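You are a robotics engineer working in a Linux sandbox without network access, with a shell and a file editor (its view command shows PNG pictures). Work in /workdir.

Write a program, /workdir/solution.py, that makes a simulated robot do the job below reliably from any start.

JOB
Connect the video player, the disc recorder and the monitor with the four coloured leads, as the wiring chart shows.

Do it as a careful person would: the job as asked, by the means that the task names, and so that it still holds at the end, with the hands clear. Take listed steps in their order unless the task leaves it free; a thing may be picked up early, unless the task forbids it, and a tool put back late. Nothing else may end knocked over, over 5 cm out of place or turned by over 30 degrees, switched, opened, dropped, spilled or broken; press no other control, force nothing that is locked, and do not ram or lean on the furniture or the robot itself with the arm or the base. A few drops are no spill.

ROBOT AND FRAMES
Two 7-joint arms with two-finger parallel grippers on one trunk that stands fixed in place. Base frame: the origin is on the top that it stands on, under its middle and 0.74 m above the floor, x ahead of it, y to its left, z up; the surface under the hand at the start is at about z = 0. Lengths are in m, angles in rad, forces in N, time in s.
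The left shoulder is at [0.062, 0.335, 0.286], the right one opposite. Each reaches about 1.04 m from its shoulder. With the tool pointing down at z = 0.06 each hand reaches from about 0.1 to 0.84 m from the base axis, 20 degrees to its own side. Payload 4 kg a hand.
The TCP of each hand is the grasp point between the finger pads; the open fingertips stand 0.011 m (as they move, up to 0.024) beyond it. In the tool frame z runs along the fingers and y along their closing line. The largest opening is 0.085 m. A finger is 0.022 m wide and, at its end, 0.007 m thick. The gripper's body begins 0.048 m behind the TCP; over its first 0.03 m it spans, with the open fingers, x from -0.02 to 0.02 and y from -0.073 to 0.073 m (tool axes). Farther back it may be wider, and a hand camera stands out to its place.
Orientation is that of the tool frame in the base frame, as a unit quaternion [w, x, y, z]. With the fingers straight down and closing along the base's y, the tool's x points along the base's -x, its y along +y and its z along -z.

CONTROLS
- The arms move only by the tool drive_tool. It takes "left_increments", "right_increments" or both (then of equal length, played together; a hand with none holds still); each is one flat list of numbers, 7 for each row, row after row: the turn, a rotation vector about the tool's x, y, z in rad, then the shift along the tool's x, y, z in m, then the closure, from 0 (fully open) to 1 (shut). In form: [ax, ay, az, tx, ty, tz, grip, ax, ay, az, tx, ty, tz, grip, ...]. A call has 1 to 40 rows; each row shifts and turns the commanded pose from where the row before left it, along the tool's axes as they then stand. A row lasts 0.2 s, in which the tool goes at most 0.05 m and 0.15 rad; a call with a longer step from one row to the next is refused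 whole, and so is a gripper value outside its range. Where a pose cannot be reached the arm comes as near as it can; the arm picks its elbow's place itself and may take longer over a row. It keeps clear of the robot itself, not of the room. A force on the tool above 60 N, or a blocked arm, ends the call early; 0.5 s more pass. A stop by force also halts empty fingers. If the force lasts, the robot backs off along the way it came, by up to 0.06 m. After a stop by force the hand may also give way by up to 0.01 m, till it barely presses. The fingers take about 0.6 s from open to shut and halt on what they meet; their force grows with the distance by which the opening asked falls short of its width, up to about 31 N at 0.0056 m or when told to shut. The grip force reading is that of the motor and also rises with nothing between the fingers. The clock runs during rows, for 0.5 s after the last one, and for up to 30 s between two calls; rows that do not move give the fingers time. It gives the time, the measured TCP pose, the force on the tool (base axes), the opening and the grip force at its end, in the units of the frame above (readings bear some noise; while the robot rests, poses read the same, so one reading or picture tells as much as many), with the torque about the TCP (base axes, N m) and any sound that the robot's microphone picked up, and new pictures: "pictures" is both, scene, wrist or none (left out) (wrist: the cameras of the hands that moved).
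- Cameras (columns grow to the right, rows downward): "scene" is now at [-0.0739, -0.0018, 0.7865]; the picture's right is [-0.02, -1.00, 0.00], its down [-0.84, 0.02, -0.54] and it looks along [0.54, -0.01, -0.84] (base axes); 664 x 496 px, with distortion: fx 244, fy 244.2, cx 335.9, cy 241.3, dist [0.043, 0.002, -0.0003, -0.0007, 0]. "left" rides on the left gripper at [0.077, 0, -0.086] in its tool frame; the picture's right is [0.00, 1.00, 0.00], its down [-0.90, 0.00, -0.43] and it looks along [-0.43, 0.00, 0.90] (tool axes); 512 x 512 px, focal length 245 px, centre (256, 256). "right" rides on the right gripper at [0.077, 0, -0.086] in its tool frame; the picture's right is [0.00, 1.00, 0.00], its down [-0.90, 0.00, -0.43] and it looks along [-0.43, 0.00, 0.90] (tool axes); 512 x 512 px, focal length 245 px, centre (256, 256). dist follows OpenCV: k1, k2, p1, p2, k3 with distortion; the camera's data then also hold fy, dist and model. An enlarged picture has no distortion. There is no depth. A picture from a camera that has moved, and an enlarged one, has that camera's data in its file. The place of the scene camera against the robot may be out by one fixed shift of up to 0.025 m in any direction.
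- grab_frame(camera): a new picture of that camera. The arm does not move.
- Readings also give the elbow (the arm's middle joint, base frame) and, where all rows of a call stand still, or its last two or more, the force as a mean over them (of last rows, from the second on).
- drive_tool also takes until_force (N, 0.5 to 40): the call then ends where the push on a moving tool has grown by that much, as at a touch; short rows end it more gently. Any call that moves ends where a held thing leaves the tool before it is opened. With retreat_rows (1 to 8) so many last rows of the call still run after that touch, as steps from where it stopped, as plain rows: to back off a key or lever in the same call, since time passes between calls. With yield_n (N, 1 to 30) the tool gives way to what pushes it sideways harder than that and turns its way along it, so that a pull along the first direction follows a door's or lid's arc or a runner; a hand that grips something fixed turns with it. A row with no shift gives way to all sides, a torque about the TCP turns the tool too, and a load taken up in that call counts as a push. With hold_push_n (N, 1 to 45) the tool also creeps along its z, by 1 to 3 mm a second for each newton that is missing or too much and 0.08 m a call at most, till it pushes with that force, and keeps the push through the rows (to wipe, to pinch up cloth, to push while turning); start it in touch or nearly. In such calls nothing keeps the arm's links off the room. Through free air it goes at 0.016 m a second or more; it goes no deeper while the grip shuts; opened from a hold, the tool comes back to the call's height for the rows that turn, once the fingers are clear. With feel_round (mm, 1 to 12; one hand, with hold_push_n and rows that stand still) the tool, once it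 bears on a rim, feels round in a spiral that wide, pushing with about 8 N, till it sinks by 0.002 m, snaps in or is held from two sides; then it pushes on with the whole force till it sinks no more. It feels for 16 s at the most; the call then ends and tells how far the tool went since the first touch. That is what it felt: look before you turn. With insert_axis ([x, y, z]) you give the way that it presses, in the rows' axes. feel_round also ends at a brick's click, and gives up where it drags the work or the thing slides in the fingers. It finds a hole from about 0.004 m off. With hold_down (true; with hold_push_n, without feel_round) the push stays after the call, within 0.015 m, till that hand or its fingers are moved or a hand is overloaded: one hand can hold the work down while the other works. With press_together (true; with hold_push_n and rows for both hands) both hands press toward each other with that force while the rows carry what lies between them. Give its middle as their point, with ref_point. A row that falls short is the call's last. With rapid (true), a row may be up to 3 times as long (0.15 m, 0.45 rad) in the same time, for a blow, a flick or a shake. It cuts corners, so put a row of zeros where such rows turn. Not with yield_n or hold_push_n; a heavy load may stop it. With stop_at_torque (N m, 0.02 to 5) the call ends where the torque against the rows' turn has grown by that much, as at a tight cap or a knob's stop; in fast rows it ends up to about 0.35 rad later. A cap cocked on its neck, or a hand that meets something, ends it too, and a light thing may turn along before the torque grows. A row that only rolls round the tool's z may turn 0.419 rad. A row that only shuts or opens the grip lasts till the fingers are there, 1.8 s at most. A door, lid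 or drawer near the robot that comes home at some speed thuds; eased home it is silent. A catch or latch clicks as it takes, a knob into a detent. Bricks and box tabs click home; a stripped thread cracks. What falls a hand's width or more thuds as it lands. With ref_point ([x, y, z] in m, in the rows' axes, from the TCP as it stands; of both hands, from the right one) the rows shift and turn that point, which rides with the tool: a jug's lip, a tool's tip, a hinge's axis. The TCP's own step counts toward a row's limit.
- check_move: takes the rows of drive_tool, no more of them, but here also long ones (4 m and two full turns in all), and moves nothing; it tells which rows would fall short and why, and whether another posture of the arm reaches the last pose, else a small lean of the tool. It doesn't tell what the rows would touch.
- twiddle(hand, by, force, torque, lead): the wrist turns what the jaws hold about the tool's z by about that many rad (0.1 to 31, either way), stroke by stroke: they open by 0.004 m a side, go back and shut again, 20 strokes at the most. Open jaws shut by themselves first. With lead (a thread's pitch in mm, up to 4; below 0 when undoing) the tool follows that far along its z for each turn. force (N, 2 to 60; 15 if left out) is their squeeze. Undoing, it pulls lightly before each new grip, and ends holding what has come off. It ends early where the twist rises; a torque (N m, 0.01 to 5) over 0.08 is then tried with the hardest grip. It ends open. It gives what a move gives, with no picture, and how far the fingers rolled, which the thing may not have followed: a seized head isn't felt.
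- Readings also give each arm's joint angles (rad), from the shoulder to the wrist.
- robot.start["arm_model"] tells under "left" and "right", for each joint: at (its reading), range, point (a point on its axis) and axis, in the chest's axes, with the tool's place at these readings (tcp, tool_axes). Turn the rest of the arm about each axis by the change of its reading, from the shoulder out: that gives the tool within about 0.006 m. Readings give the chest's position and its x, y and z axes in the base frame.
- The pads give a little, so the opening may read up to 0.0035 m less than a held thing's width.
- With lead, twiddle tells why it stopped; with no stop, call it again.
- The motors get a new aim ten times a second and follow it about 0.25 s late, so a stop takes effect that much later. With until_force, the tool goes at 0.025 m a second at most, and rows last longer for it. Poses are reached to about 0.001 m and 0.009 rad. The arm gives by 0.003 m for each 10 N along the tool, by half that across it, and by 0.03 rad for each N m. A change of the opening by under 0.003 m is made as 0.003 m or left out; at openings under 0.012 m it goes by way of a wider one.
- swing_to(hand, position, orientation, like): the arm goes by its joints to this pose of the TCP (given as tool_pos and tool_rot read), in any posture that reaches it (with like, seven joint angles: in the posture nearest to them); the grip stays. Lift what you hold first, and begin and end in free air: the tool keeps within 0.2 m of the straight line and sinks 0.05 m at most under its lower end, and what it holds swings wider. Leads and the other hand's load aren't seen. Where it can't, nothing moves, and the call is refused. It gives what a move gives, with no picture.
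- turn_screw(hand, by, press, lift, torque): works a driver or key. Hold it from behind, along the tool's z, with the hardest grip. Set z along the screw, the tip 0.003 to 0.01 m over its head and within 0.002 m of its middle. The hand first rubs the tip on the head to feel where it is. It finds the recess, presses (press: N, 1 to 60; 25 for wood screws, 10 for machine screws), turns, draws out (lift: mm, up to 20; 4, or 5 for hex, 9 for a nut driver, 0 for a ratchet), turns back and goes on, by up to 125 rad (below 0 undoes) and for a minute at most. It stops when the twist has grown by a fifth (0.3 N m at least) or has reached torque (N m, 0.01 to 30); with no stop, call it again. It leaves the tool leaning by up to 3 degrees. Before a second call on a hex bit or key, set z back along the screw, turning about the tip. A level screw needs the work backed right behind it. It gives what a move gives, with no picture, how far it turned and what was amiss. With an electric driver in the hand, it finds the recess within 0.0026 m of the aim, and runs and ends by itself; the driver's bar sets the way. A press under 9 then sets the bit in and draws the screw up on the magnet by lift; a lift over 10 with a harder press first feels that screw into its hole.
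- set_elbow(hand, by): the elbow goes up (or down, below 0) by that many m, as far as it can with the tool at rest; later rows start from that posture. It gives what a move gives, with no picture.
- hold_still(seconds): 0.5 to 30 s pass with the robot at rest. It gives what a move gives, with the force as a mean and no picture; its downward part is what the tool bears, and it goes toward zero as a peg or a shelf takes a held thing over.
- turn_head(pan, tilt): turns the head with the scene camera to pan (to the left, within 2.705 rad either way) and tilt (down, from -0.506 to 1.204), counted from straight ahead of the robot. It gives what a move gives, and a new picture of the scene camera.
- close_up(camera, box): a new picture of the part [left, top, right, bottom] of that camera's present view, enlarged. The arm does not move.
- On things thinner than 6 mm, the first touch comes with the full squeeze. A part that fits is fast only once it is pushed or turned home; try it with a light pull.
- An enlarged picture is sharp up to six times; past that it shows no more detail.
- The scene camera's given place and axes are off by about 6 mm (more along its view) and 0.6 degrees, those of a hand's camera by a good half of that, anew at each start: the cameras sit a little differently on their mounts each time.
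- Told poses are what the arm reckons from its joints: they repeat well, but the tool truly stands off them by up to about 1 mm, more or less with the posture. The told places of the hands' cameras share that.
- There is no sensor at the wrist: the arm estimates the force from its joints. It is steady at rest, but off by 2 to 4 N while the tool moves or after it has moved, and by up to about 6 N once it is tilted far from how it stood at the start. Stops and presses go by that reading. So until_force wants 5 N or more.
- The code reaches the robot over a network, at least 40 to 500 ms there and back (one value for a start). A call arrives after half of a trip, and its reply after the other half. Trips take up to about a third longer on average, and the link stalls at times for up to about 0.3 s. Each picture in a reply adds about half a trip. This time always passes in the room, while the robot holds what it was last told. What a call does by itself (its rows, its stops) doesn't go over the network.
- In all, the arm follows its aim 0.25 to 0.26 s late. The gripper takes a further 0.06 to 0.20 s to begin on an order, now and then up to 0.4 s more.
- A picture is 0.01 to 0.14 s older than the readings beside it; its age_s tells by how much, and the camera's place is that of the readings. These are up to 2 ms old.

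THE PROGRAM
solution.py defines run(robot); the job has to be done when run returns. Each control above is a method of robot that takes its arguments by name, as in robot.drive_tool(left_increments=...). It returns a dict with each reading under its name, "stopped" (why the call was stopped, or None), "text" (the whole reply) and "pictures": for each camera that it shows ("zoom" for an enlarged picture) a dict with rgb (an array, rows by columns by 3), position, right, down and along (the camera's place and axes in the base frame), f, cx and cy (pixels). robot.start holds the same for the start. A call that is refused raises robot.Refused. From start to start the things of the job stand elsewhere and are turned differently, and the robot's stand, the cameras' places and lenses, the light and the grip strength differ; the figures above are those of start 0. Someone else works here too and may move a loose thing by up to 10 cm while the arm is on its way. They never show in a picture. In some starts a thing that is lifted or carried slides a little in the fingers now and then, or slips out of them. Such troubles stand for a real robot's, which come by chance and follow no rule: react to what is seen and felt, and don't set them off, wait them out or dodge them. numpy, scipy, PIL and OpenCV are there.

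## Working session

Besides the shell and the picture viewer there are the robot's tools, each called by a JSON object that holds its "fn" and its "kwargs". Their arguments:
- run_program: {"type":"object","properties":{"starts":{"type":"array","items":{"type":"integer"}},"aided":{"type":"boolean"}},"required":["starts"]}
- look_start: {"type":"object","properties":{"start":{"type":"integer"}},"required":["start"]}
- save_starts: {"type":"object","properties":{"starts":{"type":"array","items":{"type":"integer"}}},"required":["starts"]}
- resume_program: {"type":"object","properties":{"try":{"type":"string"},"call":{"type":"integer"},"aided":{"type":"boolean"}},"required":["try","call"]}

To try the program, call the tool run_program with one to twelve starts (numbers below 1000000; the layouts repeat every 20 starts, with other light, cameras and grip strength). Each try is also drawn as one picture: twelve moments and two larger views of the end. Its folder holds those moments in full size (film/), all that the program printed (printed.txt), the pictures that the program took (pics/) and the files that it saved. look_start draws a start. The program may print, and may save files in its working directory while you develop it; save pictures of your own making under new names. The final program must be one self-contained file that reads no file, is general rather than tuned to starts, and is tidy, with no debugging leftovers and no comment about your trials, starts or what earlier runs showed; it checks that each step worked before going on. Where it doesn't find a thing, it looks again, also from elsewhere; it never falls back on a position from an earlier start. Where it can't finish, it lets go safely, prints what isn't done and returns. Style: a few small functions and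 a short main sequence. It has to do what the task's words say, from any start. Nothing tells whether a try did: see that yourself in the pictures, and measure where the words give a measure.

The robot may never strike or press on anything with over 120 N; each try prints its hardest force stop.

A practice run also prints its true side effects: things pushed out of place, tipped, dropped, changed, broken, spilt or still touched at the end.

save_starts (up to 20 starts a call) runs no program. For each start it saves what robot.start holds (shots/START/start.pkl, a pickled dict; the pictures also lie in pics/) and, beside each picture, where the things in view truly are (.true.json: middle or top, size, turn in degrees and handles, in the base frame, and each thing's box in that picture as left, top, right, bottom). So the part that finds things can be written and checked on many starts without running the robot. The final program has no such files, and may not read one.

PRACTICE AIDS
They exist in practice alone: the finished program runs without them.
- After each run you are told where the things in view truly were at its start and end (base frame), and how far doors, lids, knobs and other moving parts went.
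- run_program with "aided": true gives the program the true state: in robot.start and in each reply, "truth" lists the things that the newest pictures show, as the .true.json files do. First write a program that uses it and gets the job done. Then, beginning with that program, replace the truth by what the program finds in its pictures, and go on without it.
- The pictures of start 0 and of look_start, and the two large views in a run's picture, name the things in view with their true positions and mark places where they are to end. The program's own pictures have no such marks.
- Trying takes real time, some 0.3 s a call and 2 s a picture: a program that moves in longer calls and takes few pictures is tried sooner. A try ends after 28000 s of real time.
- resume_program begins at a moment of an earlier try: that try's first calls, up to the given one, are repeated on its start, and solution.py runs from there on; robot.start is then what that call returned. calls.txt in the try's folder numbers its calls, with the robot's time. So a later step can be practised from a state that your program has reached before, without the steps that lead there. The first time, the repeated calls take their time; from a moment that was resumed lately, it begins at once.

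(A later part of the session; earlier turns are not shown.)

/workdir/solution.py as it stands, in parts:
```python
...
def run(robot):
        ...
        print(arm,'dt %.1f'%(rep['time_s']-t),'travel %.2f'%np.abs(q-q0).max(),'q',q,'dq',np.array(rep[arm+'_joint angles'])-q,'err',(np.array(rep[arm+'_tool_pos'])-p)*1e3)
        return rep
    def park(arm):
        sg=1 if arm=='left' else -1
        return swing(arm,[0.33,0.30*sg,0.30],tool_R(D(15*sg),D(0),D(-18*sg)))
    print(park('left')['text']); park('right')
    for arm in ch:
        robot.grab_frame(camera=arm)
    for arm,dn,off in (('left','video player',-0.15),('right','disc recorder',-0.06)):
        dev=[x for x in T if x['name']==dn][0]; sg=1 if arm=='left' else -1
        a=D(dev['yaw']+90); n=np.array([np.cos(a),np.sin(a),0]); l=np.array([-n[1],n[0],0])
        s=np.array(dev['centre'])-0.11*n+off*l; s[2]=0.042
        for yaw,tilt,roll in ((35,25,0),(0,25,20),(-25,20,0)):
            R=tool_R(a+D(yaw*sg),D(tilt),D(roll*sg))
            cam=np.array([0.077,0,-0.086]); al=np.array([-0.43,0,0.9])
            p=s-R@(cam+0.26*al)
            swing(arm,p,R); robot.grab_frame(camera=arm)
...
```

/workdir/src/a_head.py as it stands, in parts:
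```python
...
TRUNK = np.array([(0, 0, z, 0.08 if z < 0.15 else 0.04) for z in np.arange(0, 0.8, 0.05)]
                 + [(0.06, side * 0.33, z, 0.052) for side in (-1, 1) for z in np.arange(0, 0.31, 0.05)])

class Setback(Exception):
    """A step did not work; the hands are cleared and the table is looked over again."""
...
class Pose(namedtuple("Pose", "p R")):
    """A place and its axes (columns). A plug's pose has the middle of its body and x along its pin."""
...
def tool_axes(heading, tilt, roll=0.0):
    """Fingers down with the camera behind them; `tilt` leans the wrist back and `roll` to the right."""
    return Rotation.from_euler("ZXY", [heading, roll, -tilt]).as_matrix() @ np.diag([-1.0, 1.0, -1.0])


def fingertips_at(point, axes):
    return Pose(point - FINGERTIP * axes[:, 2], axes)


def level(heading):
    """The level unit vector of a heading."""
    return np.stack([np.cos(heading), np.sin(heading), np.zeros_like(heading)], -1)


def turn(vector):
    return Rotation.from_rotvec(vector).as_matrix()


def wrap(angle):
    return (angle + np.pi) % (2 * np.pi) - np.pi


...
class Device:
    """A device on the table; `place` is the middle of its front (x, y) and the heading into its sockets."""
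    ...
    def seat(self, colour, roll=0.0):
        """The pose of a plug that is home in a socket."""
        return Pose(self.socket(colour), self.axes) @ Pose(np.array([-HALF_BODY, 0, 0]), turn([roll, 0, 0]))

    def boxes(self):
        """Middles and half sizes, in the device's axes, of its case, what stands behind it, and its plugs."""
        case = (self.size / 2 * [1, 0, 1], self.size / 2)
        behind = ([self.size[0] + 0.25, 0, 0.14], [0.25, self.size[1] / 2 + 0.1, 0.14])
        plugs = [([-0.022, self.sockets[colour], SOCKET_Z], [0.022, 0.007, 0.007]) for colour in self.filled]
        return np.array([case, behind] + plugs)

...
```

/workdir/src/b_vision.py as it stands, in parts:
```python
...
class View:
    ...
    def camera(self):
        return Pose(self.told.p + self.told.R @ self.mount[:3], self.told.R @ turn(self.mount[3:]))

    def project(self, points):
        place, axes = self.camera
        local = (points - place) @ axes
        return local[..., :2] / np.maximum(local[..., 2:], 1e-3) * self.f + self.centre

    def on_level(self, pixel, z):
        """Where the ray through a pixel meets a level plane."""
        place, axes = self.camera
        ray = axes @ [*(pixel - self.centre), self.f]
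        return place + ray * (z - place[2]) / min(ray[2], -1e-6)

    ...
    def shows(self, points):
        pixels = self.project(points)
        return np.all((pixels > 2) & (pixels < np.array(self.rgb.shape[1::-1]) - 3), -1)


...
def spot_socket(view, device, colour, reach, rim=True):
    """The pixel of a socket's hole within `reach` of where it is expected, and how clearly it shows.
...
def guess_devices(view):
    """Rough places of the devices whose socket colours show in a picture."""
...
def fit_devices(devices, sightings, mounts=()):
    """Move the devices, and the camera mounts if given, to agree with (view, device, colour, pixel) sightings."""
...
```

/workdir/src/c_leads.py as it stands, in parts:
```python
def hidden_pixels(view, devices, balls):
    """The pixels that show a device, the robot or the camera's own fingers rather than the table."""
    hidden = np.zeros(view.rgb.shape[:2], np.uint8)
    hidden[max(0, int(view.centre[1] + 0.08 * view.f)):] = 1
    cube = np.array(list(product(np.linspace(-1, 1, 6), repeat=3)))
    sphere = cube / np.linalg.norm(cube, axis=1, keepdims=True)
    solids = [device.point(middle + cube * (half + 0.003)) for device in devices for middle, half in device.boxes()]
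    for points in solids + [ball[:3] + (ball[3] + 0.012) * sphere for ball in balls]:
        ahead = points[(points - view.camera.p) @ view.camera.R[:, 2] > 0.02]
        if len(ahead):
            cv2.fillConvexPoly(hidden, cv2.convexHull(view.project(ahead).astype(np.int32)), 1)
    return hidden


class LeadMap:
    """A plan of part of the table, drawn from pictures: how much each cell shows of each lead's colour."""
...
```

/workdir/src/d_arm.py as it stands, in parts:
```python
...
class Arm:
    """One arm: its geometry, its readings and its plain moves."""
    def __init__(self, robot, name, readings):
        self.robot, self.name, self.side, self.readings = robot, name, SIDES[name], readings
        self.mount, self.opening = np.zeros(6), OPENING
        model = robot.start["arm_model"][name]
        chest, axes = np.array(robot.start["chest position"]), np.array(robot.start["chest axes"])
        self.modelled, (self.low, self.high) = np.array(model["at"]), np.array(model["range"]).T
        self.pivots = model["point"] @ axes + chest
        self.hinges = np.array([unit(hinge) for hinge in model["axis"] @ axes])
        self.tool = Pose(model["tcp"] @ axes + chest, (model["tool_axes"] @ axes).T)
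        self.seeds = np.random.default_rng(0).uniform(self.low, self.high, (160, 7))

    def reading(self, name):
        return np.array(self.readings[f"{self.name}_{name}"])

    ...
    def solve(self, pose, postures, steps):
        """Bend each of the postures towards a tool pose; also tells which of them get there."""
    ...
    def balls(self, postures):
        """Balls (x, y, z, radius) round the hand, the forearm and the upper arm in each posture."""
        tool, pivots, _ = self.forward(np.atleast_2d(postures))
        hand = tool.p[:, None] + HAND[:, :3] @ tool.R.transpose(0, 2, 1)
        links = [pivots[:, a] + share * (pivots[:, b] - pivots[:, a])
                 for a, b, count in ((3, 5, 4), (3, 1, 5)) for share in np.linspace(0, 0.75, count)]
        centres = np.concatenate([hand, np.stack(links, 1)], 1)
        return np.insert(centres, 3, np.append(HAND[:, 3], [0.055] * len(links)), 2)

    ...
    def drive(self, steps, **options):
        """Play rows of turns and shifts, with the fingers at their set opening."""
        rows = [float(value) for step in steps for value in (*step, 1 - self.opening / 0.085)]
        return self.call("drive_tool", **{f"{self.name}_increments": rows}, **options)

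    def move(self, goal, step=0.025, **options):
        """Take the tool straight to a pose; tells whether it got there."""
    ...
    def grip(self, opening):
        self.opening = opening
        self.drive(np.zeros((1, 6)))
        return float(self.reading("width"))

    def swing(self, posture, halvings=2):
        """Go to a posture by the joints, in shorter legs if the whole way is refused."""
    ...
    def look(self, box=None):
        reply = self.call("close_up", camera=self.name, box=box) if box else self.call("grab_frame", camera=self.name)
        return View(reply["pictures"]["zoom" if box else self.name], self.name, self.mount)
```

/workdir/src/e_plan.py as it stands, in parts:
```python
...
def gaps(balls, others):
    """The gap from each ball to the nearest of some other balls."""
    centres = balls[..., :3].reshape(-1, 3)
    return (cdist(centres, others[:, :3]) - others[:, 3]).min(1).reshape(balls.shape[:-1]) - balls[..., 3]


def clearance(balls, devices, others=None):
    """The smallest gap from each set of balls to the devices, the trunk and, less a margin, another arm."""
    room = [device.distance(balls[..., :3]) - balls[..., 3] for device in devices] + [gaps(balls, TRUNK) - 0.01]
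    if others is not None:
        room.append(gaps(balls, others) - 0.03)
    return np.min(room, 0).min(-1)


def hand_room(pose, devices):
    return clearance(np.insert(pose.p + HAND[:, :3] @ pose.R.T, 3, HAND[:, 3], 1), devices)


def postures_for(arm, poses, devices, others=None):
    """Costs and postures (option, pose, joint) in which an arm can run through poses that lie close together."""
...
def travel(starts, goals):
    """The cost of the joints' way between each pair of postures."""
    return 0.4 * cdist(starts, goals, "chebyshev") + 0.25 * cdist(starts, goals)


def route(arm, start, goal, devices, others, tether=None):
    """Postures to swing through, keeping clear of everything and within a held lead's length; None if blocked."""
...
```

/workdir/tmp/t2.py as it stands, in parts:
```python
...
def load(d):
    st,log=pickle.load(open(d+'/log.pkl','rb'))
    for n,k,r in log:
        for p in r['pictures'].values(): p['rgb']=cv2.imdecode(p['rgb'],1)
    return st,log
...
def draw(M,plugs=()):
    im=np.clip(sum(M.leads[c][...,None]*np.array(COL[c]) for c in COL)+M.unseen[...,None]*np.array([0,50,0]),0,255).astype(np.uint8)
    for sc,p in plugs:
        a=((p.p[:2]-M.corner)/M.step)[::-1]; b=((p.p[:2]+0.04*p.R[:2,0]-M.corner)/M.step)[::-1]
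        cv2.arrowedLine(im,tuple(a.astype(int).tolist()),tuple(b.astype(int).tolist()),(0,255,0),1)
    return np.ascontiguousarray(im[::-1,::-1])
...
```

```bash
cd /workdir; cat > src/f_job.py <<'E'
# ---------------------------------------------------------------- the bench and looking it over

CAMERA = np.array([0.077, 0.0, -0.086])
CAMERA_AIM = np.array([-0.43, 0.0, 0.90])
# Places of the left hand's camera (x, y, z) with the hand's heading, tilt and roll; mirrored for the right.
LOOKOUTS = [(0.17, 0.26, 0.42, 0.2, 0.1, -0.1), (0.14, 0.17, 0.34, 0.5, 0.35, -0.1), (0.27, 0.24, 0.42, 1.3, 0.0, 0.0)]
OUT_OF_THE_WAY = (0.20, 0.52, 0.52, 0.9, 0.0, 0.0)


class Bench:
    """The two arms and what is known of the table."""

    def __init__(self, robot):
        readings = dict(robot.start)
        self.arms = [Arm(robot, name, readings) for name in SIDES]
        self.devices = {}
        self.failures = []

    def other(self, arm):
        return self.arms[self.arms[0] is arm]

    def other_balls(self, arm):
        other = self.other(arm)
        return other.balls(other.joints)[0]

    def go(self, arm, posture, tether=None):
        """Swing an arm to a posture; the other arm makes way if it has to."""
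        def way():
            return route(arm, arm.joints, posture, self.devices, self.other_balls(arm), tether)

        blocked = gaps(arm.balls(posture), self.other_balls(arm)).min() < 0.06
        if (blocked or not way()) and not self.other(arm).busy:
            self.reach(self.other(arm), station(self.other(arm), OUT_OF_THE_WAY))
        for leg in way() or [None]:
            if leg is None:
                raise Setback(f"the {arm.name} arm has no clear way")
            arm.swing(leg)

    def reach(self, arm, pose):
        """Swing an arm to a tool pose, if that is possible as things stand."""
        if np.linalg.norm(arm.pose.p - pose.p) < 0.01 and np.allclose(arm.pose.R, pose.R, atol=0.05):
            return True
        others = self.other_balls(arm)
        cost, postures = postures_for(arm, [pose], self.devices, others)
        for index in np.argsort(cost + travel([arm.joints], postures[:, 0])[0])[:3]:
            way = route(arm, arm.joints, postures[index, 0], self.devices, others)
            if way:
                for leg in way:
                    arm.swing(leg)
                return True
        return False

    def look_from(self, lookout):
        """Take both hands to a look-out and return their pictures."""
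        there = {arm: self.reach(arm, station(arm, lookout)) for arm in self.arms}
        return [arm.look() for arm in self.arms if there[arm] or self.reach(arm, station(arm, lookout))]

    def with_hidden(self, view):
        arm = self.arms[list(SIDES).index(view.hand)]
        balls = np.vstack([TRUNK, self.other_balls(arm), arm.balls(arm.joints)[0, len(HAND):]])
        return view, hidden_pixels(view, self.devices, balls)

    def open_sockets(self):
        return [(colour, self.devices[name]) for colour, name in ORDER if colour not in self.devices[name].filled]

    def mishaps(self, place):
        return sum(np.linalg.norm(place[:2] - failure[:2]) < 0.02 for failure in self.failures)


def station(arm, lookout):
    x, y, z, heading, tilt, roll = lookout
    axes = tool_axes(arm.side * heading, tilt, arm.side * roll)
    return Pose([x, arm.side * y, z] - axes @ CAMERA, axes)


def sightings_of(devices, views, reach):
    """The open sockets that show clearly in the pictures, within `reach` of where they are expected."""
    found = []
    for view, device in product(views, devices):
        for colour in sorted(set(device.sockets) - device.filled):
            socket = device.socket(colour)
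            ray = socket - view.camera.p
            if view.shows(socket) and view.project(socket)[1] < 280 and ray @ device.axes[:, 0] > 0.3 * np.linalg.norm(ray) \
                    and np.linalg.norm(ray) < 0.6:
                pixel, quality = spot_socket(view, device, colour, reach)
                if quality > 0.25:
                    found.append((view, device, colour, pixel))
    return found


def find_devices(bench):
    """Find the three devices, then measure them and the cameras' mounts from several sides."""
    best = {}
    for lookout in LOOKOUTS:
        for view in bench.look_from(lookout):
            for name, guess in guess_devices(view).items():
                best[name] = max(guess, best.get(name, guess), key=lambda scored: scored[0])
        if len(best) == len(DEVICES):
            break
    else:
        raise Setback(f"cannot find the {' and the '.join(set(DEVICES) - set(best))}")
    bench.devices = {name: device for name, (_, device) in best.items()}
    devices, views = list(bench.devices.values()), []
    for arm, (name, colour) in zip(bench.arms, (("player", "red"), ("recorder", "blue"))):
        device = bench.devices[name]
        for heading, roll in ((0.6, 0.0), (0.0, 0.35), (-0.45, 0.0)):
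            for tilt in (0.42, 0.25, 0.1):
                axes = tool_axes(device.place[2] + arm.side * heading, tilt, arm.side * roll)
                pose = Pose(device.socket(colour) - axes @ (CAMERA + 0.26 * CAMERA_AIM), axes)
                if hand_room(pose, bench.devices) > 0.03 and bench.reach(arm, pose):
                    views.append(arm.look())
                    break
        bench.reach(arm, station(arm, LOOKOUTS[0]))
    views = [view for view in views]
    for reach in (0.014, 0.004):
        sightings = [s for s in sightings_of(devices, views, reach) if np.linalg.norm(s[1].socket(s[2]) - s[0].camera.p) < 0.42]
        misfit = fit_devices(devices, sightings, [arm.mount for arm in bench.arms])
    note("survey", len(views), len(sightings), misfit, {d.name: d.place for d in devices}, [a.mount for a in bench.arms])
    if misfit > 1.0 or {sighting[1] for sighting in sightings} != set(devices):
        bench.devices = {}
        raise Setback("the pictures of the sockets do not agree")


def follow_devices(bench, views):
    """Keep up with a device that has been shifted."""
    for device in {device for _, device in bench.open_sockets()}:
        before = device.place.copy()
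        sightings = sightings_of([device], views, 0.02)
        if not sightings:
            guesses = [guess_devices(view).get(device.name) for view in views]
            if any(guesses):
                device.place[:] = max(filter(None, guesses), key=lambda scored: scored[0])[1].place
                sightings = sightings_of([device], views, 0.02)
        if sightings:
            fit_devices([device], sightings)
        shift = max(np.linalg.norm(device.socket(c) - Device(device.name, before).socket(c)) for c in device.sockets)
        note("follow", device.name, len(sightings), shift)
        if not sightings or shift < 0.005:
            device.place[:] = before


def look_over(bench, lookouts):
    """A plan of the table with the leads on it."""
    views = []
    for lookout in lookouts:
        new = bench.look_from(lookout)
        if not views:
            follow_devices(bench, new)
        views += [bench.with_hidden(view) for view in new]
    return LeadMap(views, (0.3, 0.0), (0.3, 0.6), 0.0015)


# ---------------------------------------------------------------- choosing the next plug

ORDER = [("red", "player"), ("white", "player"), ("yellow", "player"), ("yellow", "recorder"),
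         ("white", "recorder"), ("red", "recorder"), ("blue", "monitor"), ("blue", "recorder")]
HOVER, STANDOFF, LEAD_SPAN = 0.08, 0.008, 0.37
Job = namedtuple("Job", "colour device plug arm tilt roll pick put")


def loose_plug(bench, table, colour, device):
    """The plug for a socket: of a lead's two ends, the left one goes to the left device."""
    ends = sum(colour == wanted for wanted, _ in bench.open_sockets())
    found = sorted(table.plugs(colour), key=lambda scored: 0.1 * bench.mishaps(scored[1].p) - scored[0])
    plugs = [plug for score, plug in found[:ends] if score > 0.85]
    side = 1 if device.name == CHART[colour][0] else -1
    if ends == 2 and len(plugs) == 1 and side * plugs[0].R[1, 0] < 0:
        return None
    return max(plugs, key=lambda plug: side * plug.p[1], default=None)


def finger_room(table, colour, place, heading):
    """The gap between the open fingertips at a place on one lead and all the other leads."""
    points = np.vstack([table.points(other) for other in CHART if other != colour] + [[9, 9]])
    local = np.abs((points - place[:2]) @ turn(heading * UP)[:2, :2])
    return (local - [0.011, OPENING / 2 + 0.007]).max(1).min()


def grasp_of(plug, tilt):
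    """The tool pose that takes a lying plug by the rear of its body, with the fingertips just off the table."""
    tips = plug.p - 0.004 * plug.R[:, 0]
    tips[2] = 0.001 + 0.011 * np.sin(tilt)
    return fingertips_at(tips, tool_axes(plug.heading, tilt))


def way_in(device, colour, roll, hold):
    """Tool poses that bring a plug home: waiting above and before the socket, just short of it, and seated."""
    seated = device.seat(colour, roll) @ hold
    short = seated + (HALF_BODY - PIN_TIP - STANDOFF) * device.axes[:, 0]
    return [short + device.axes @ [-0.03, 0, 0.05], short, seated]


def tether_of(bench, colour):
    """Where a lead's seated end leaves its plug, and how far from there the other end may be taken."""
    for device in bench.devices.values():
        if colour in device.filled:
            return device.socket(colour) + (BOOT_END - HALF_BODY) * device.axes[:, 0], LEAD_SPAN
    return None


def plan_job(bench, plug, colour, device):
    """The easiest way for either arm to take a plug to its socket, or None."""
    options = []
    for arm, tilt in product(bench.arms, (0.2, 0.35)):
        grasp = grasp_of(plug, tilt)
        if hand_room(grasp, bench.devices) < 0.002:
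            continue
        pick_cost, picks = postures_for(arm, [grasp + HOVER * UP, grasp], bench.devices)
        for roll in arm.side * np.array([0.0, 0.25, 0.5] if len(picks) else []):
            poses = way_in(device, colour, roll, plug.inverse @ grasp)
            put_cost, puts = postures_for(arm, poses, bench.devices)
            if len(puts) and hand_room(poses[-1], bench.devices) > 0.002:
                cost = (pick_cost + travel([arm.joints], picks[:, 0])[0])[:, None] + put_cost \
                    + 2 * travel(picks[:, 0], puts[:, 0]) + abs(roll) + tilt
                pick, put = np.unravel_index(np.argmin(cost), cost.shape)
                options.append((cost[pick, put], Job(colour, device, plug, arm, tilt, roll, picks[pick], puts[put])))
    for cost, job in sorted(options, key=lambda option: option[0])[:4]:
        if route(job.arm, job.pick[0], job.put[0], bench.devices, None, tether_of(bench, colour)):
            note("job", colour, device.name, job.arm.name, cost, job.tilt, job.roll, plug.p, np.degrees(plug.heading), job.pick[0], job.put[0])
            return job
    return None


def next_job(bench, table):
    wanted = [(loose_plug(bench, table, colour, device), colour, device) for colour, device in bench.open_sockets()]
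    for plug, colour, device in sorted([w for w in wanted if w[0]], key=lambda w: bench.mishaps(w[0].p)):
        room = finger_room(table, colour, grasp_of(plug, 0).p, plug.heading)
        if room > 0.001 and bench.mishaps(plug.p) < 2:
            job = plan_job(bench, plug, colour, device)
            if job:
                return job
        note("skip", colour, device.name, plug.p, np.degrees(plug.heading), room)
    return None


E
cat > src/g_work.py <<'E'
# ---------------------------------------------------------------- handling a plug

def zoom_on(arm, point, size):
    """An enlarged picture, `size` pixels wide, round a point."""
    local = (point - arm.pose.p) @ arm.pose.R - CAMERA
    pixel = 256 + 245 * np.array([local[1], local @ [-0.90, 0, -0.43]]) / (local @ CAMERA_AIM)
    left, top = np.clip(pixel - size / 2, 0, 512 - size).astype(int).tolist()
    return arm.look([left, top, left + size, top + size])


def pick_up(bench, job):
    """Look closely at the plug, take it and lift it; returns the tool's pose in the plug's frame."""
    arm = job.arm
    bench.go(arm, job.pick[0])
    view = zoom_on(arm, job.plug.p, 200)
    table = LeadMap([bench.with_hidden(view)], job.plug.p, (0.07, 0.07), 0.0005)
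    near = [(score, plug) for score, plug in table.plugs(job.colour)
            if score > 0.85 and np.linalg.norm(plug.p - job.plug.p) < 0.025 and plug.R[:, 0] @ job.plug.R[:, 0] > 0.85]
    if not near:
        raise Setback(f"the {job.colour} plug is not where it was")
    plug = fit_lying_plug(view, near[0][1])
    grasp = grasp_of(plug, job.tilt)
    room = finger_room(table, job.colour, grasp_of(plug, 0).p, plug.heading)
    note("hover", near[0][0], plug.p, np.degrees(plug.heading), room, plug=plug, colour=job.colour)
    if room < 0 or hand_room(grasp, bench.devices) < 0:
        raise Setback(f"there is no room for the fingers at the {job.colour} plug")
    arm.move(grasp + 0.02 * UP)
    free = arm.reading("contact_force")
    if not arm.move(grasp, step=0.007) or arm.reading("contact_force")[2] - free[2] > 10:
        raise Setback(f"the fingers did not get down beside the {job.colour} plug")
    note("down", arm.pose.p - grasp.p, arm.reading("contact_force") - free)
    width = arm.grip(0.0)
    if not 0.0095 < width < 0.0135:
        raise Setback(f"the fingers did not close on the {job.colour} plug alone")
    taken = plug.inverse @ arm.pose
    hold = Pose(taken.p * [1, 0, 1], tool_axes(0.0, job.tilt))
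    note("gripped", width, hold=hold)
    arm.look([206, 246, 306, 346])
    arm.move(arm.pose + HOVER * UP, step=0.02)
    check_held(arm)
    return hold


def check_held(arm):
    if not 0.0095 < arm.reading("width") < 0.0135:
        raise Setback("the plug slipped from the fingers")


def hold_down(bench, job):
    """Press the other hand's shut fingers on top of the device, as nearly in line with the socket as they can."""
    helper, device = bench.other(job.arm), job.device
    others = np.vstack([*job.arm.balls(job.put), bench.other_balls(helper)])
    options = []
    for depth, aside, lean, heading in product((0.06, 0.13), (0.0, 0.06), (0.0, 0.4), (0.7, 1.8)):
        edge = device.size[1] / 2 - 0.03
        across = np.clip(device.sockets[job.colour] + helper.side * aside, -edge, edge)
        point = device.point([depth, across, device.size[2] + 0.011 * np.sin(lean)])
        pose = fingertips_at(point, turn([-helper.side * lean, 0, 0]) @ tool_axes(helper.side * heading, 0.0))
        cost, postures = postures_for(helper, [pose + 0.05 * UP, pose], bench.devices, others)
        cost += travel([helper.joints], postures[:, 0])[0] + 10 * abs(across - device.sockets[job.colour]) + lean
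        options += [(cost[index], postures[index, 0], pose) for index in np.argsort(cost)[:1]]
    for _, posture, pose in sorted(options, key=lambda option: option[0])[:4]:
        if route(helper, helper.joints, posture, bench.devices, bench.other_balls(helper)):
            bench.go(helper, posture)
            helper.busy = True
            helper.opening = 0.0
            helper.move(pose + 0.006 * UP, step=0.012)
            reply = helper.drive(np.zeros((10, 6)), hold_push_n=25, hold_down=True, insert_axis=(-UP @ pose.R).tolist())
            note("brace", pose.p, helper.pose.p - pose.p, helper.reading("contact_force"), reply["stopped"])
            return True
    note("no brace")
    return False


def push_home(bench, job, hold):
    """Line the pin up with the hole and push until the plug clicks."""
    arm, device = job.arm, job.device
    for attempt, raised in enumerate((0.0, 0.0035, -0.0035)):
        if not arm.move(way_in(device, job.colour, job.roll, hold)[1] + raised * UP, step=0.012):
            raise Setback(f"the way to the {device.name}'s {job.colour} socket is blocked")
        check_held(arm)
        view = arm.look([206, 246, 306, 346])
        pixel, quality = spot_socket(view, device, job.colour, 0.006, rim=False)
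        shift = view.on_level(pixel, SOCKET_Z) - device.socket(job.colour)
        note("standoff", quality, shift @ device.axes, hold=hold, seat=device.seat(job.colour, job.roll))
        if quality > 0.2:
            device.place[:2] += shift[:2]
        short = way_in(device, job.colour, job.roll, hold)[1] + raised * UP
        arm.move(short + (STANDOFF - 0.003) * device.axes[:, 0])
        reply = arm.drive(np.zeros((10, 6)), hold_push_n=28, feel_round=4,
                          insert_axis=(device.axes[:, 0] @ arm.pose.R).tolist())
        error = (arm.pose.p - way_in(device, job.colour, job.roll, hold)[2].p) @ device.axes
        note("push", reply.get("heard"), error, reply.get(f"the {arm.name} tool went since the first touch"), reply.get(f"{arm.name}_mean force"))
        arm.look([206, 246, 306, 346])
        if "snap" in str(reply.get("heard")):
            device.filled.add(job.colour)
            return
    raise Setback(f"the {job.colour} plug did not click into the {device.name}")


def clear_hands(bench, job):
    """Lay a plug that is still loose back where it came from, let go of everything and lift the hands."""
    arm, helper = job.arm, bench.other(job.arm)
    holding = arm.opening < OPENING and job.colour not in job.device.filled and arm.reading("width") > 0.003
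    if holding and arm.pose.p[2] > 0.05:
        if np.linalg.norm(arm.pose.p - job.device.socket(job.colour)) < 0.08:
            arm.move(arm.pose + -0.03 * job.device.axes[:, 0], step=0.01)
            arm.move(arm.pose + 0.05 * UP)
    if helper.busy:
        helper.opening = OPENING
        helper.move(helper.pose + 0.06 * UP)
        helper.busy = False
    if holding and arm.pose.p[2] > 0.05:
        bench.go(arm, job.pick[0], tether_of(bench, job.colour))
        arm.move(grasp_of(job.plug, job.tilt) + 0.003 * UP, step=0.015)
    arm.grip(OPENING)
    if arm.pose.p[2] < 0.09:
        arm.move(arm.pose + (0.03 * UP - 0.05 * arm.pose.R[:, 2]))
    arm.busy = False


def connect(bench, job):
    """Take one plug from the table to its socket."""
    try:
        job.arm.busy = True
        hold = pick_up(bench, job)
        waiting = way_in(job.device, job.colour, job.roll, hold)[0]
        bench.go(job.arm, job.arm.solve(waiting, job.put[:1], 10)[0][0], tether_of(bench, job.colour))
        check_held(job.arm)
        job.arm.look([206, 246, 306, 346])
        hold_down(bench, job)
        push_home(bench, job, hold)
    except Setback:
        bench.failures.append(job.plug.p)
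        raise
    finally:
        clear_hands(bench, job)


def fit_lying_plug(view, plug):
    return plug


# ---------------------------------------------------------------- the job

def run(robot):
    bench = Bench(robot)
    for arm in bench.arms:
        arm.grip(OPENING)
    for _ in range(12):
        try:
            if not bench.devices:
                find_devices(bench)
            if not bench.open_sockets():
                break
            job = next_job(bench, look_over(bench, LOOKOUTS[:1]))
            if not job:
                break
            connect(bench, job)
        except Setback as setback:
            print("Setback:", setback)
    bench.look_from(LOOKOUTS[0])
    for colour, device in bench.open_sockets():
        print(f"Not done: the {colour} plug is not in the {device.name}.")
E
python - <<'E'
import re
s=open('/workdir/src/d_arm.py').read()
s=s.replace("self.mount, self.opening = np.zeros(6), OPENING","self.mount, self.opening, self.busy = np.zeros(6), OPENING, False")
open('/workdir/src/d_arm.py','w').write(s)
s=open('/workdir/src/e_plan.py').read()
s=s.replace("for device in devices] + [gaps(balls, TRUNK) - 0.01]","for device in devices.values()]\n    room.append(gaps(balls, TRUNK) - 0.01)")
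open('/workdir/src/e_plan.py','w').write(s)
s=open('/workdir/src/c_leads.py').read()
s=s.replace("""    solids = [device.point(middle + cube * (half + 0.003)) for device in devices for middle, half in device.boxes()]""","""    solids = [device.point(middle + cube * (half + 0.003))
              for device in devices.values() for middle, half in device.boxes()]""")
open('/workdir/src/c_leads.py','w').write(s)
E
cat > tmp/rec.py <<'E'


# ---- development recorder ----
import pickle as _pk, time as _time
_run = run
_state = {}
def _fmt(x):
    if isinstance(x, dict): return '{' + ' '.join(f'{k}:{_fmt(v)}' for k, v in x.items()) + '}'
    if isinstance(x, (list, tuple, np.ndarray)): return '[' + ' '.join(_fmt(v) for v in x) + ']'
    if isinstance(x, (float, np.floating)): return ('%.4f' % x) if abs(x) < 0.1 else ('%.3f' % x if abs(x) < 10 else '%.0f' % x)
    return str(x)
def note(*a, **k):
    r = _state['rec']
    _state['f'].write('%4d t=%5.1f ' % (r.n, r.t) + ' '.join(_fmt(x) for x in a) + '\n'); _state['f'].flush()
    r.log.append(('note', dict(args=[x for x in a], **{q: (tuple(v) if isinstance(v, Pose) else v) for q, v in k.items()}), {'pictures': {}}))
_print = print
def print(*a):
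    note('PRINT', *a); _print(*[str(x)[:110] for x in a])
class _Rec:
    def __init__(s, robot):
        s._r = robot; s.start = robot.start; s.Refused = robot.Refused; s.log = []; s.n = 0; s.t = 0
    def __getattr__(s, name):
        f = getattr(s._r, name)
        def g(**kw):
            s.n += 1
            try:
                rep = f(**kw)
            except s.Refused as e:
                note('   [refused]', name, str(e)[:300]); raise
            s.t = rep.get('time_s', s.t)
            r = dict(rep); r.pop('text', None); r['n'] = s.n
            r['pictures'] = {k: {**v, 'rgb': cv2.imencode('.png', v['rgb'])[1]} for k, v in (rep.get('pictures') or {}).items()}
            s.log.append((name, kw, r))
            if rep.get('stopped') or rep.get('heard'): note('   [%s]' % name, str(rep.get('stopped'))[:150], '| heard', rep.get('heard'))
            return rep
        return g
def run(robot):
    r = _state['rec'] = _Rec(robot); _state['f'] = open('notes.txt', 'w'); t = _time.time()
    try: _run(r)
    finally:
        note('END real %.0f s, cpu %.0f s' % (_time.time() - t, _time.process_time()))
        _pk.dump((robot.start, r.log), open('log.pkl', 'wb'))
E
cat > build.sh <<'E'
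#!/bin/bash
cd /workdir; cat src/[a-z]_*.py tmp/rec.py > solution.py; python -m pyflakes solution.py 2>/dev/null; python -c "import solution"
E
chmod +x build.sh; ./build.sh
cat > tmp/sim.py <<'E'
"""Kinematic stand-in to catch coding errors and check the plans on all layouts."""
import pickle,sys,time,json,glob
exec(''.join(open(f).read() for f in sorted(glob.glob('src/[a-z]_*.py'))))
np.set_printoptions(linewidth=200,suppress=True,precision=2)
def note(*a,**k): pass
class Fake:
    Refused=KeyError
    def __init__(s,st): s.start=st; s.t=0
    def swing_to(s,hand,position,orientation,like):
        s.t+=1+3*np.abs(np.array(like)-s.rd[hand+'_joint angles']).max()
        return {'stopped':None,hand+'_tool_pos':position,hand+'_tool_rot':orientation,hand+'_joint angles':like}
    def drive_tool(s,**k): return {'stopped':None}
def truth(s):
    T={}
    for f in glob.glob(f'shots/{s}/pics/*.true.json'):
        j=json.load(open(f)); j=j['things'] if isinstance(j,dict) else j
        for x in j: T[(x['name'],tuple(x.get('centre',())))]=x
    return list(T.values())
if __name__=='__main__':
  for s in map(int,sys.argv[1:]):
    st=pickle.load(open(f'shots/{s}/start.pkl','rb')); T=truth(s); rb=Fake(st); b=Bench(rb); rb.rd=b.arms[0].readings
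    for x in T:
        n=x['name'].split()[-1]
        if n in DEVICES:
            a=np.radians(x['yaw']+90); b.devices[n]=Device(n,[*(np.array(x['centre'])-0.11*level(a))[:2],a])
    if len(b.devices)<3: print(s,'devices missing'); continue
    print(s,[b.reach(a,station(a,L)) for L in LOOKOUTS[1:]+[OUT_OF_THE_WAY]+LOOKOUTS[:1] for a in b.arms],b.arms[0].joints)
    for colour,name in ORDER:
        P=[x for x in T if x['name']==colour+' plug']; side=1 if name==CHART[colour][0] else -1
        if len(P)<2: continue
        x=max(P,key=lambda x:side*x['centre'][1]); h=np.radians(x['yaw']+90); h+=np.pi*(np.sin(h)*side<0)
        plug=Pose(np.array(x['centre']),turn(h*UP)); t=time.time()
        job=plan_job(b,plug,colour,b.devices[name]); t1=time.time()-t
        if not job: print('   ',colour,name,plug.p,round(np.degrees(wrap(h))),'NONE',[round(hand_room(grasp_of(plug,k),b.devices),3) for k in (0.2,0.35)]); continue
        rb.t=0; job.arm.busy=True
        try:
            b.go(job.arm,job.pick[0]); b.go(job.arm,job.put[0]); ok=hold_down(b,job)
        except Setback as e: ok=e
        for a in b.arms: a.busy=False
        there=[b.reach(a,station(a,LOOKOUTS[0])) for a in b.arms*2]
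        print('   ',colour,name,plug.p,round(np.degrees(wrap(h))),job.arm.name,job.tilt,job.roll,'carry %.1f'%np.abs(job.pick[0]-job.put[0]).max(),'brace',ok,there[2:],'swing %.0fs'%rb.t,'cpu %.1f %.1f'%(t1,time.time()-t))
E
python tmp/sim.py 0 13
```

```text
0 [False, False, False, False, False, False, False, False] [ 0.38  0.02 -0.14  1.58  0.    1.55  2.61]
    red player [0.37 0.2  0.01] 74 NONE [np.float64(0.047), np.float64(0.05)]
    white player [0.43 0.15 0.01] 108 NONE [np.float64(-0.025), np.float64(-0.029)]
    yellow player [0.38 0.35 0.01] 95 NONE [np.float64(0.031), np.float64(0.03)]
    yellow recorder [ 0.43 -0.09  0.01] -79 NONE [np.float64(-0.01), np.float64(-0.008)]
    white recorder [ 0.36 -0.26  0.01] -89 NONE [np.float64(0.055), np.float64(0.055)]
    red recorder [ 0.41 -0.24  0.01] -79 NONE [np.float64(0.003), np.float64(0.005)]
    blue monitor [ 0.26 -0.35  0.01] -85 NONE [np.float64(0.075), np.float64(0.075)]
    blue recorder [0.21 0.1  0.01] 97 NONE [np.float64(0.08), np.float64(0.077)]
13 [False, False, False, False, False, False, False, False] [ 0.48  0.43 -0.21  1.03  0.09  1.69  2.48]
    red player [0.12 0.22 0.01] 101 NONE [np.float64(0.051), np.float64(0.037)]
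    white player [0.24 0.28 0.01] 94 NONE [np.float64(0.034), np.float64(0.035)]
    yellow player [0.29 0.28 0.01] 92 NONE [np.float64(-0.019), np.float64(-0.018)]
    yellow recorder [ 0.31 -0.17  0.01] -89 NONE [np.float64(-0.012), np.float64(-0.011)]
    white recorder [ 0.27 -0.16  0.01] -87 NONE [np.float64(0.03), np.float64(0.031)]
    red recorder [ 0.19 -0.22  0.01] -82 NONE [np.float64(0.065), np.float64(0.069)]
```

```bash
cd /workdir; sed -i 's/for a, b, count in ((3, 5, 4), (3, 1, 5)) for share in np.linspace(0, 0.75, count)\]/for a, b, last in ((3, 5, 0.75), (3, 1, 0.6)) for share in np.linspace(0, last, 4)]/' src/d_arm.py; sed -i 's/for z in np.arange(0, 0.31, 0.05)\])/for z in np.linspace(0, 0.28, 7)])/' src/a_head.py; python tmp/sim.py 0 13 8
```

```text
0 [True, True, True, True, True, True, True, True] [ 1.15 -0.48  0.48  2.04  0.23  1.39  2.21]
    red player [0.37 0.2  0.01] 74 left 0.2 0.0 carry 0.8 brace True [True, True] swing 22s cpu 0.8 1.8
    white player [0.43 0.15 0.01] 108 NONE [np.float64(-0.025), np.float64(-0.029)]
    yellow player [0.38 0.35 0.01] 95 left 0.2 0.25 carry 0.6 brace True [True, True] swing 21s cpu 0.8 1.7
    yellow recorder [ 0.43 -0.09  0.01] -79 NONE [np.float64(-0.01), np.float64(-0.008)]
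    white recorder [ 0.36 -0.26  0.01] -89 right 0.2 -0.0 carry 0.7 brace True [True, True] swing 22s cpu 0.8 1.8
    red recorder [ 0.41 -0.24  0.01] -79 right 0.2 -0.0 carry 0.6 brace True [True, True] swing 22s cpu 0.8 2.0
    blue monitor [ 0.26 -0.35  0.01] -85 left 0.35 0.0 carry 1.1 brace True [True, True] swing 29s cpu 0.5 1.6
    blue recorder [0.21 0.1  0.01] 97 right 0.2 -0.0 carry 0.8 brace True [True, True] swing 23s cpu 0.8 1.6
13 [True, True, True, True, True, True, True, True] [ 1.15 -0.48  0.48  2.04  0.23  1.39  2.21]
    red player [0.12 0.22 0.01] 101 right 0.35 -0.0 carry 1.1 brace True [True, True] swing 23s cpu 0.6 1.5
    white player [0.24 0.28 0.01] 94 right 0.35 -0.0 carry 1.4 brace True [True, True] swing 31s cpu 0.5 1.5
    yellow player [0.29 0.28 0.01] 92 NONE [np.float64(-0.019), np.float64(-0.018)]
    yellow recorder [ 0.31 -0.17  0.01] -89 NONE [np.float64(-0.012), np.float64(-0.011)]
    white recorder [ 0.27 -0.16  0.01] -87 right 0.2 -0.25 carry 0.7 brace True [True, True] swing 25s cpu 0.8 1.8
    red recorder [ 0.19 -0.22  0.01] -82 left 0.35 0.0 carry 1.0 brace True [True, True] swing 25s cpu 0.5 1.4
8 [True, True, True, True, True, True, True, True] [ 1.15 -0.48  0.48  2.04  0.23  1.39  2.21]
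    red player [0.24 0.34 0.01] 91 right 0.35 -0.0 carry 1.6 brace True [True, True] swing 33s cpu 0.5 1.3
    white player [0.27 0.27 0.01] 85 right 0.35 -0.0 carry 1.4 brace True [True, True] swing 28s cpu 0.6 1.4
    yellow player [0.35 0.45 0.01] 96 left 0.2 0.25 carry 0.5 brace True [True, True] swing 23s cpu 0.5 1.5
    yellow recorder [0.39 0.01 0.01] -86 NONE [np.float64(-0.028), np.float64(-0.027)]
    white recorder [ 0.2  -0.17  0.01] -100 left 0.35 0.0 carry 1.2 brace True [True, True] swing 23s cpu 0.9 1.8
    red recorder [ 0.25 -0.11  0.01] -91 left 0.35 0.0 carry 1.1 brace True [True, True] swing 24s cpu 0.8 1.7
    blue monitor [ 0.11 -0.17  0.01] -101 left 0.35 0.0 carry 0.7 brace True [True, True] swing 29s cpu 0.6 1.4
    blue recorder [0.19 0.27 0.01] 81 right 0.35 -0.0 carry 1.0 brace True [True, True] swing 28s cpu 0.4 1.2
```

```bash
cd /workdir; ./build.sh
```

```text
(no output)
```

{"fn": "run_program", "kwargs": {"starts": [1,2,4,7], "aided": true}}

```text
start 1: the program crashed; ended at 340 s after 179 calls; force stops 0; side effects: none; picture: runs/010_start1/film.png
truly, at the start (base frame, m): yellow lead middle [0.413, 0.111, 0.003]; yellow plug middle [0.369, 0.327, 0.006], turned 17.0 degrees; yellow plug middle [0.424, -0.111, 0.006], turned -177.0 degrees; white lead middle [0.385, 0.015, 0.003]; white plug middle [0.371, 0.237, 0.006], turned 1.0 degrees; white plug middle [0.408, -0.205, 0.006], turned -175.0 degrees; red lead middle [0.3, 0.111, 0.003]; red plug middle [0.298, 0.333, 0.006], turned 1.0 degrees; red plug middle [0.298, -0.112, 0.006], turned 179.0 degrees; blue lead middle [0.199, -0.011, 0.003]; blue plug middle [0.189, 0.211, 0.006], turned 3.0 degrees; blue plug middle [0.204, -0.234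, 0.006], turned -179.0 degrees; video player middle [0.552, 0.272, 0.05], turned -92.0 degrees; disc recorder middle [0.571, -0.076, 0.055], turned -92.0 degrees; video monitor middle [0.55, -0.351, 0.117], turned -91.0 degrees
truly, at the end (base frame, m): yellow lead middle [0.413, 0.111, 0.003]; yellow plug middle [0.369, 0.327, 0.006], turned 19.0 degrees; yellow plug middle [0.425, -0.111, 0.006], turned -180.0 degrees; white lead middle [0.329, 0.082, 0.022]; white plug middle [0.427, 0.186, 0.042], turned 84.0 degrees; white plug middle [0.451, -0.016, 0.042], turned -92.0 degrees; red lead middle [0.327, 0.033, 0.022]; red plug middle [0.425, 0.136, 0.042], turned -88.0 degrees; red plug middle [0.449, -0.066, 0.042], turned -93.0 degrees; blue lead middle [0.29, -0.137, 0.012]; blue plug middle [0.222, 0.071, 0.006], turned 9.0 degrees; blue plug middle [0.429, -0.279, 0.042], turned -94.0 degrees; video monitor middle [0.55, -0.351, 0.117], turned -91.0 degrees; video player middle [0.552, 0.272, 0.05], turned -92.0 degrees
Setback: the yellow plug is not where it was
Setback: there is no room for the fingers at the blue plug
Setback: the yellow plug is not where it was
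Setback: there is no room for the fingers at the blue plug
Not done: the yellow plug is not in the player.
Not done: the yellow plug is not in the recorder.
Not done: the blue plug is not in the recorder.
Traceback (most recent call last):
  File "solution.py", line 976, in run
    _pk.dump((robot.start, r.log), open('log.pkl', 'wb'))
    ~~~~~~~~^^^^^^^^^^^^^^^^^^^^^^^^^^^^^^^^^^^^^^^^^^^^^
_pickle.PicklingError: Can't pickle <class '<run_path>.Setback'>: import of module '<run_path>' failed

start 2: the program crashed; ended at 279 s after 157 calls; force stops 0; side effects: none; picture: runs/010_start2/film.png
truly, at the start (base frame, m): yellow lead middle [0.408, 0.133, 0.003]; yellow plug middle [0.382, 0.354, 0.006], turned 7.0 degrees; yellow plug middle [0.429, -0.089, 0.006], turned -174.0 degrees; white lead middle [0.337, 0.056, 0.003]; white plug middle [0.365, 0.278, 0.006], turned -7.0 degrees; white plug middle [0.305, -0.164, 0.006], turned 172.0 degrees; red lead middle [0.275, -0.046, 0.003]; red plug middle [0.311, 0.174, 0.006], turned -9.0 degrees; red plug middle [0.236, -0.266, 0.006], turned 169.0 degrees; blue lead middle [0.215, -0.058, 0.003]; blue plug middle [0.244, 0.163, 0.006], turned -7.0 degrees; blue plug middle [0.182, -0.279, 0.006], turned 171.0 degrees; video player middle [0.562, 0.28, 0.05], turned -84.0 degrees; disc recorder middle [0.569, -0.08, 0.055], turned -88.0 degrees; video monitor middle [0.527, -0.384, 0.117], turned -110.0 degrees
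truly, at the end (base frame, m): yellow lead middle [0.408, 0.133, 0.003]; yellow plug middle [0.382, 0.354, 0.006], turned 7.0 degrees; yellow plug middle [0.429, -0.089, 0.006], turned -174.0 degrees; white lead middle [0.337, 0.071, 0.021]; white plug middle [0.449, 0.178, 0.042], turned -82.0 degrees; white plug middle [0.446, -0.029, 0.042], turned -89.0 degrees; red lead middle [0.299, -0.002, 0.013]; red plug middle [0.454, 0.128, 0.042], turned 89.0 degrees; red plug middle [0.236, -0.206, 0.006], turned -178.0 degrees; blue lead middle [0.326, -0.196, 0.022]; blue plug middle [0.449, -0.144, 0.042], turned -89.0 degrees; blue plug middle [0.436, -0.276, 0.042], turned -118.0 degrees; video monitor middle [0.527, -0.384, 0.117], turned -110.0 degrees; video player middle [0.562, 0.28, 0.05], turned -84.0 degrees
Setback: there is no room for the fingers at the red plug
Not done: the yellow plug is not in the player.
Not done: the yellow plug is not in the recorder.
Not done: the red plug is not in the recorder.
Traceback (most recent call last):
  File "solution.py", line 976, in run
    _pk.dump((robot.start, r.log), open('log.pkl', 'wb'))
    ~~~~~~~~^^^^^^^^^^^^^^^^^^^^^^^^^^^^^^^^^^^^^^^^^^^^^
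_pickle.PicklingError: Can't pickle <class '<run_path>.Setback'>: import of module '<run_path>' failed

start 4: the program crashed; ended at 273 s after 140 calls; force stops 0; side effects: none; picture: runs/010_start4/film.png
truly, at the start (base frame, m): yellow lead middle [0.332, 0.111, 0.003]; yellow plug middle [0.274, 0.326, 0.006], turned 15.0 degrees; yellow plug middle [0.385, -0.105, 0.006], turned -166.0 degrees; white lead middle [0.248, 0.073, 0.003]; white plug middle [0.234, 0.296, 0.006], turned 4.0 degrees; white plug middle [0.257, -0.15, 0.006], turned -178.0 degrees; red lead middle [0.272, -0.001, 0.003]; red plug middle [0.263, 0.222, 0.006], turned 3.0 degrees; red plug middle [0.278, -0.224, 0.006], turned -179.0 degrees; blue lead middle [0.179, 0.05, 0.003]; blue plug middle [0.188, 0.273, 0.006], turned -2.0 degrees; blue plug middle [0.165, -0.173, 0.006], turned 176.0 degrees; video player middle [0.522, 0.268, 0.05], turned -94.0 degrees; disc recorder middle [0.535, -0.075, 0.055], turned -90.0 degrees; video monitor middle [0.502, -0.349, 0.117], turned -100.0 degrees
truly, at the end (base frame, m): yellow lead middle [0.332, 0.111, 0.003]; yellow plug middle [0.274, 0.326, 0.006], turned 15.0 degrees; yellow plug middle [0.385, -0.105, 0.006], turned -166.0 degrees; white lead middle [0.294, 0.082, 0.021]; white plug middle [0.394, 0.186, 0.042], turned -96.0 degrees; white plug middle [0.413, -0.02, 0.042], turned -91.0 degrees; red lead middle [0.273, -0.001, 0.003]; red plug middle [0.263, 0.222, 0.006], turned 5.0 degrees; red plug middle [0.278, -0.224, 0.006], turned 179.0 degrees; blue lead middle [0.179, 0.05, 0.003]; blue plug middle [0.188, 0.273, 0.006], turned -2.0 degrees; blue plug middle [0.165, -0.173, 0.006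], turned 176.0 degrees; video monitor middle [0.502, -0.349, 0.117], turned -100.0 degrees; video player middle [0.522, 0.268, 0.05], turned -94.0 degrees; disc recorder middle [0.535, -0.075, 0.055], turned -90.0 degrees
Setback: the red plug is not where it was
Setback: the yellow plug is not where it was
Setback: the red plug is not where it was
Setback: there is no room for the fingers at the blue plug
Setback: the blue plug is not where it was
Setback: the red plug is not where it was
Setback: the yellow plug is not where it was
Setback: there is no room for the fingers at the red plug
Setback: there is no room for the fingers at the blue plug
Setback: the blue plug is not where it was
Not done: the red plug is not in the player.
Not done: the yellow plug is not in the player.
Not done: the yellow plug is not in the recorder.
Not done: the red plug is not in the recorder.
Not done: the blue plug is not in the monitor.
Not done: the blue plug is not in the recorder.
Traceback (most recent call last):
  File "solution.py", line 976, in run
    _pk.dump((robot.start, r.log), open('log.pkl', 'wb'))
    ~~~~~~~~^^^^^^^^^^^^^^^^^^^^^^^^^^^^^^^^^^^^^^^^^^^^^
_pickle.PicklingError: Can't pickle <class '<run_path>.Setback'>: import of module '<run_path>' failed

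start 7: the program crashed; ended at 298 s after 144 calls; force stops 0; side effects: none; picture: runs/010_start7/film.png
truly, at the start (base frame, m): yellow lead middle [0.369, 0.057, 0.003]; yellow plug middle [0.356, 0.28, 0.006], turned 3.0 degrees; yellow plug middle [0.377, -0.165, 0.006], turned -178.0 degrees; white lead middle [0.416, 0.173, 0.003]; white plug middle [0.404, 0.396, 0.006], turned 3.0 degrees; white plug middle [0.424, -0.05, 0.006], turned -178.0 degrees; red lead middle [0.319, -0.055, 0.003]; red plug middle [0.296, 0.166, 0.006], turned 7.0 degrees; red plug middle [0.339, -0.278, 0.006], turned -175.0 degrees; blue lead middle [0.174, -0.041, 0.003]; blue plug middle [0.221, 0.177, 0.006], turned -12.0 degrees; blue plug middle [0.124, -0.258, 0.006], turned 167.0 degrees; video monitor middle [0.578, -0.35, 0.117], turned -92.0 degrees; video player middle [0.557, 0.264, 0.05], turned -88.0 degrees; disc recorder middle [0.577, -0.075, 0.055], turned -87.0 degrees
truly, at the end (base frame, m): yellow lead middle [0.369, 0.057, 0.003]; yellow plug middle [0.356, 0.28, 0.006], turned 3.0 degrees; yellow plug middle [0.377, -0.165, 0.006], turned -178.0 degrees; white lead middle [0.416, 0.173, 0.003]; white plug middle [0.404, 0.396, 0.006], turned 3.0 degrees; white plug middle [0.424, -0.05, 0.006], turned -178.0 degrees; red lead middle [0.333, -0.033, 0.012]; red plug middle [0.44, 0.12, 0.042], turned -87.0 degrees; red plug middle [0.335, -0.248, 0.006], turned -168.0 degrees; blue lead middle [0.34, -0.209, 0.022]; blue plug middle [0.459, -0.141, 0.042], turned -86.0 degrees; blue plug middle [0.457, -0.275, 0.042], turned -94.0 degrees; video monitor middle [0.578, -0.35, 0.117], turned -92.0 degrees; video player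 middle [0.557, 0.264, 0.05], turned -88.0 degrees
Setback: the yellow plug is not where it was
Setback: the yellow plug is not where it was
Setback: there is no room for the fingers at the red plug
Setback: the blue plug is not where it was
Setback: the yellow plug is not where it was
Setback: the yellow plug is not where it was
Setback: there is no room for the fingers at the red plug
Not done: the white plug is not in the player.
Not done: the yellow plug is not in the player.
Not done: the yellow plug is not in the recorder.
Not done: the white plug is not in the recorder.
Not done: the red plug is not in the recorder.
Traceback (most recent call last):
  File "solution.py", line 976, in run
    _pk.dump((robot.start, r.log), open('log.pkl', 'wb'))
    ~~~~~~~~^^^^^^^^^^^^^^^^^^^^^^^^^^^^^^^^^^^^^^^^^^^^^
_pickle.PicklingError: Can't pickle <class '<run_path>.Setback'>: import of module '<run_path>' failed
```

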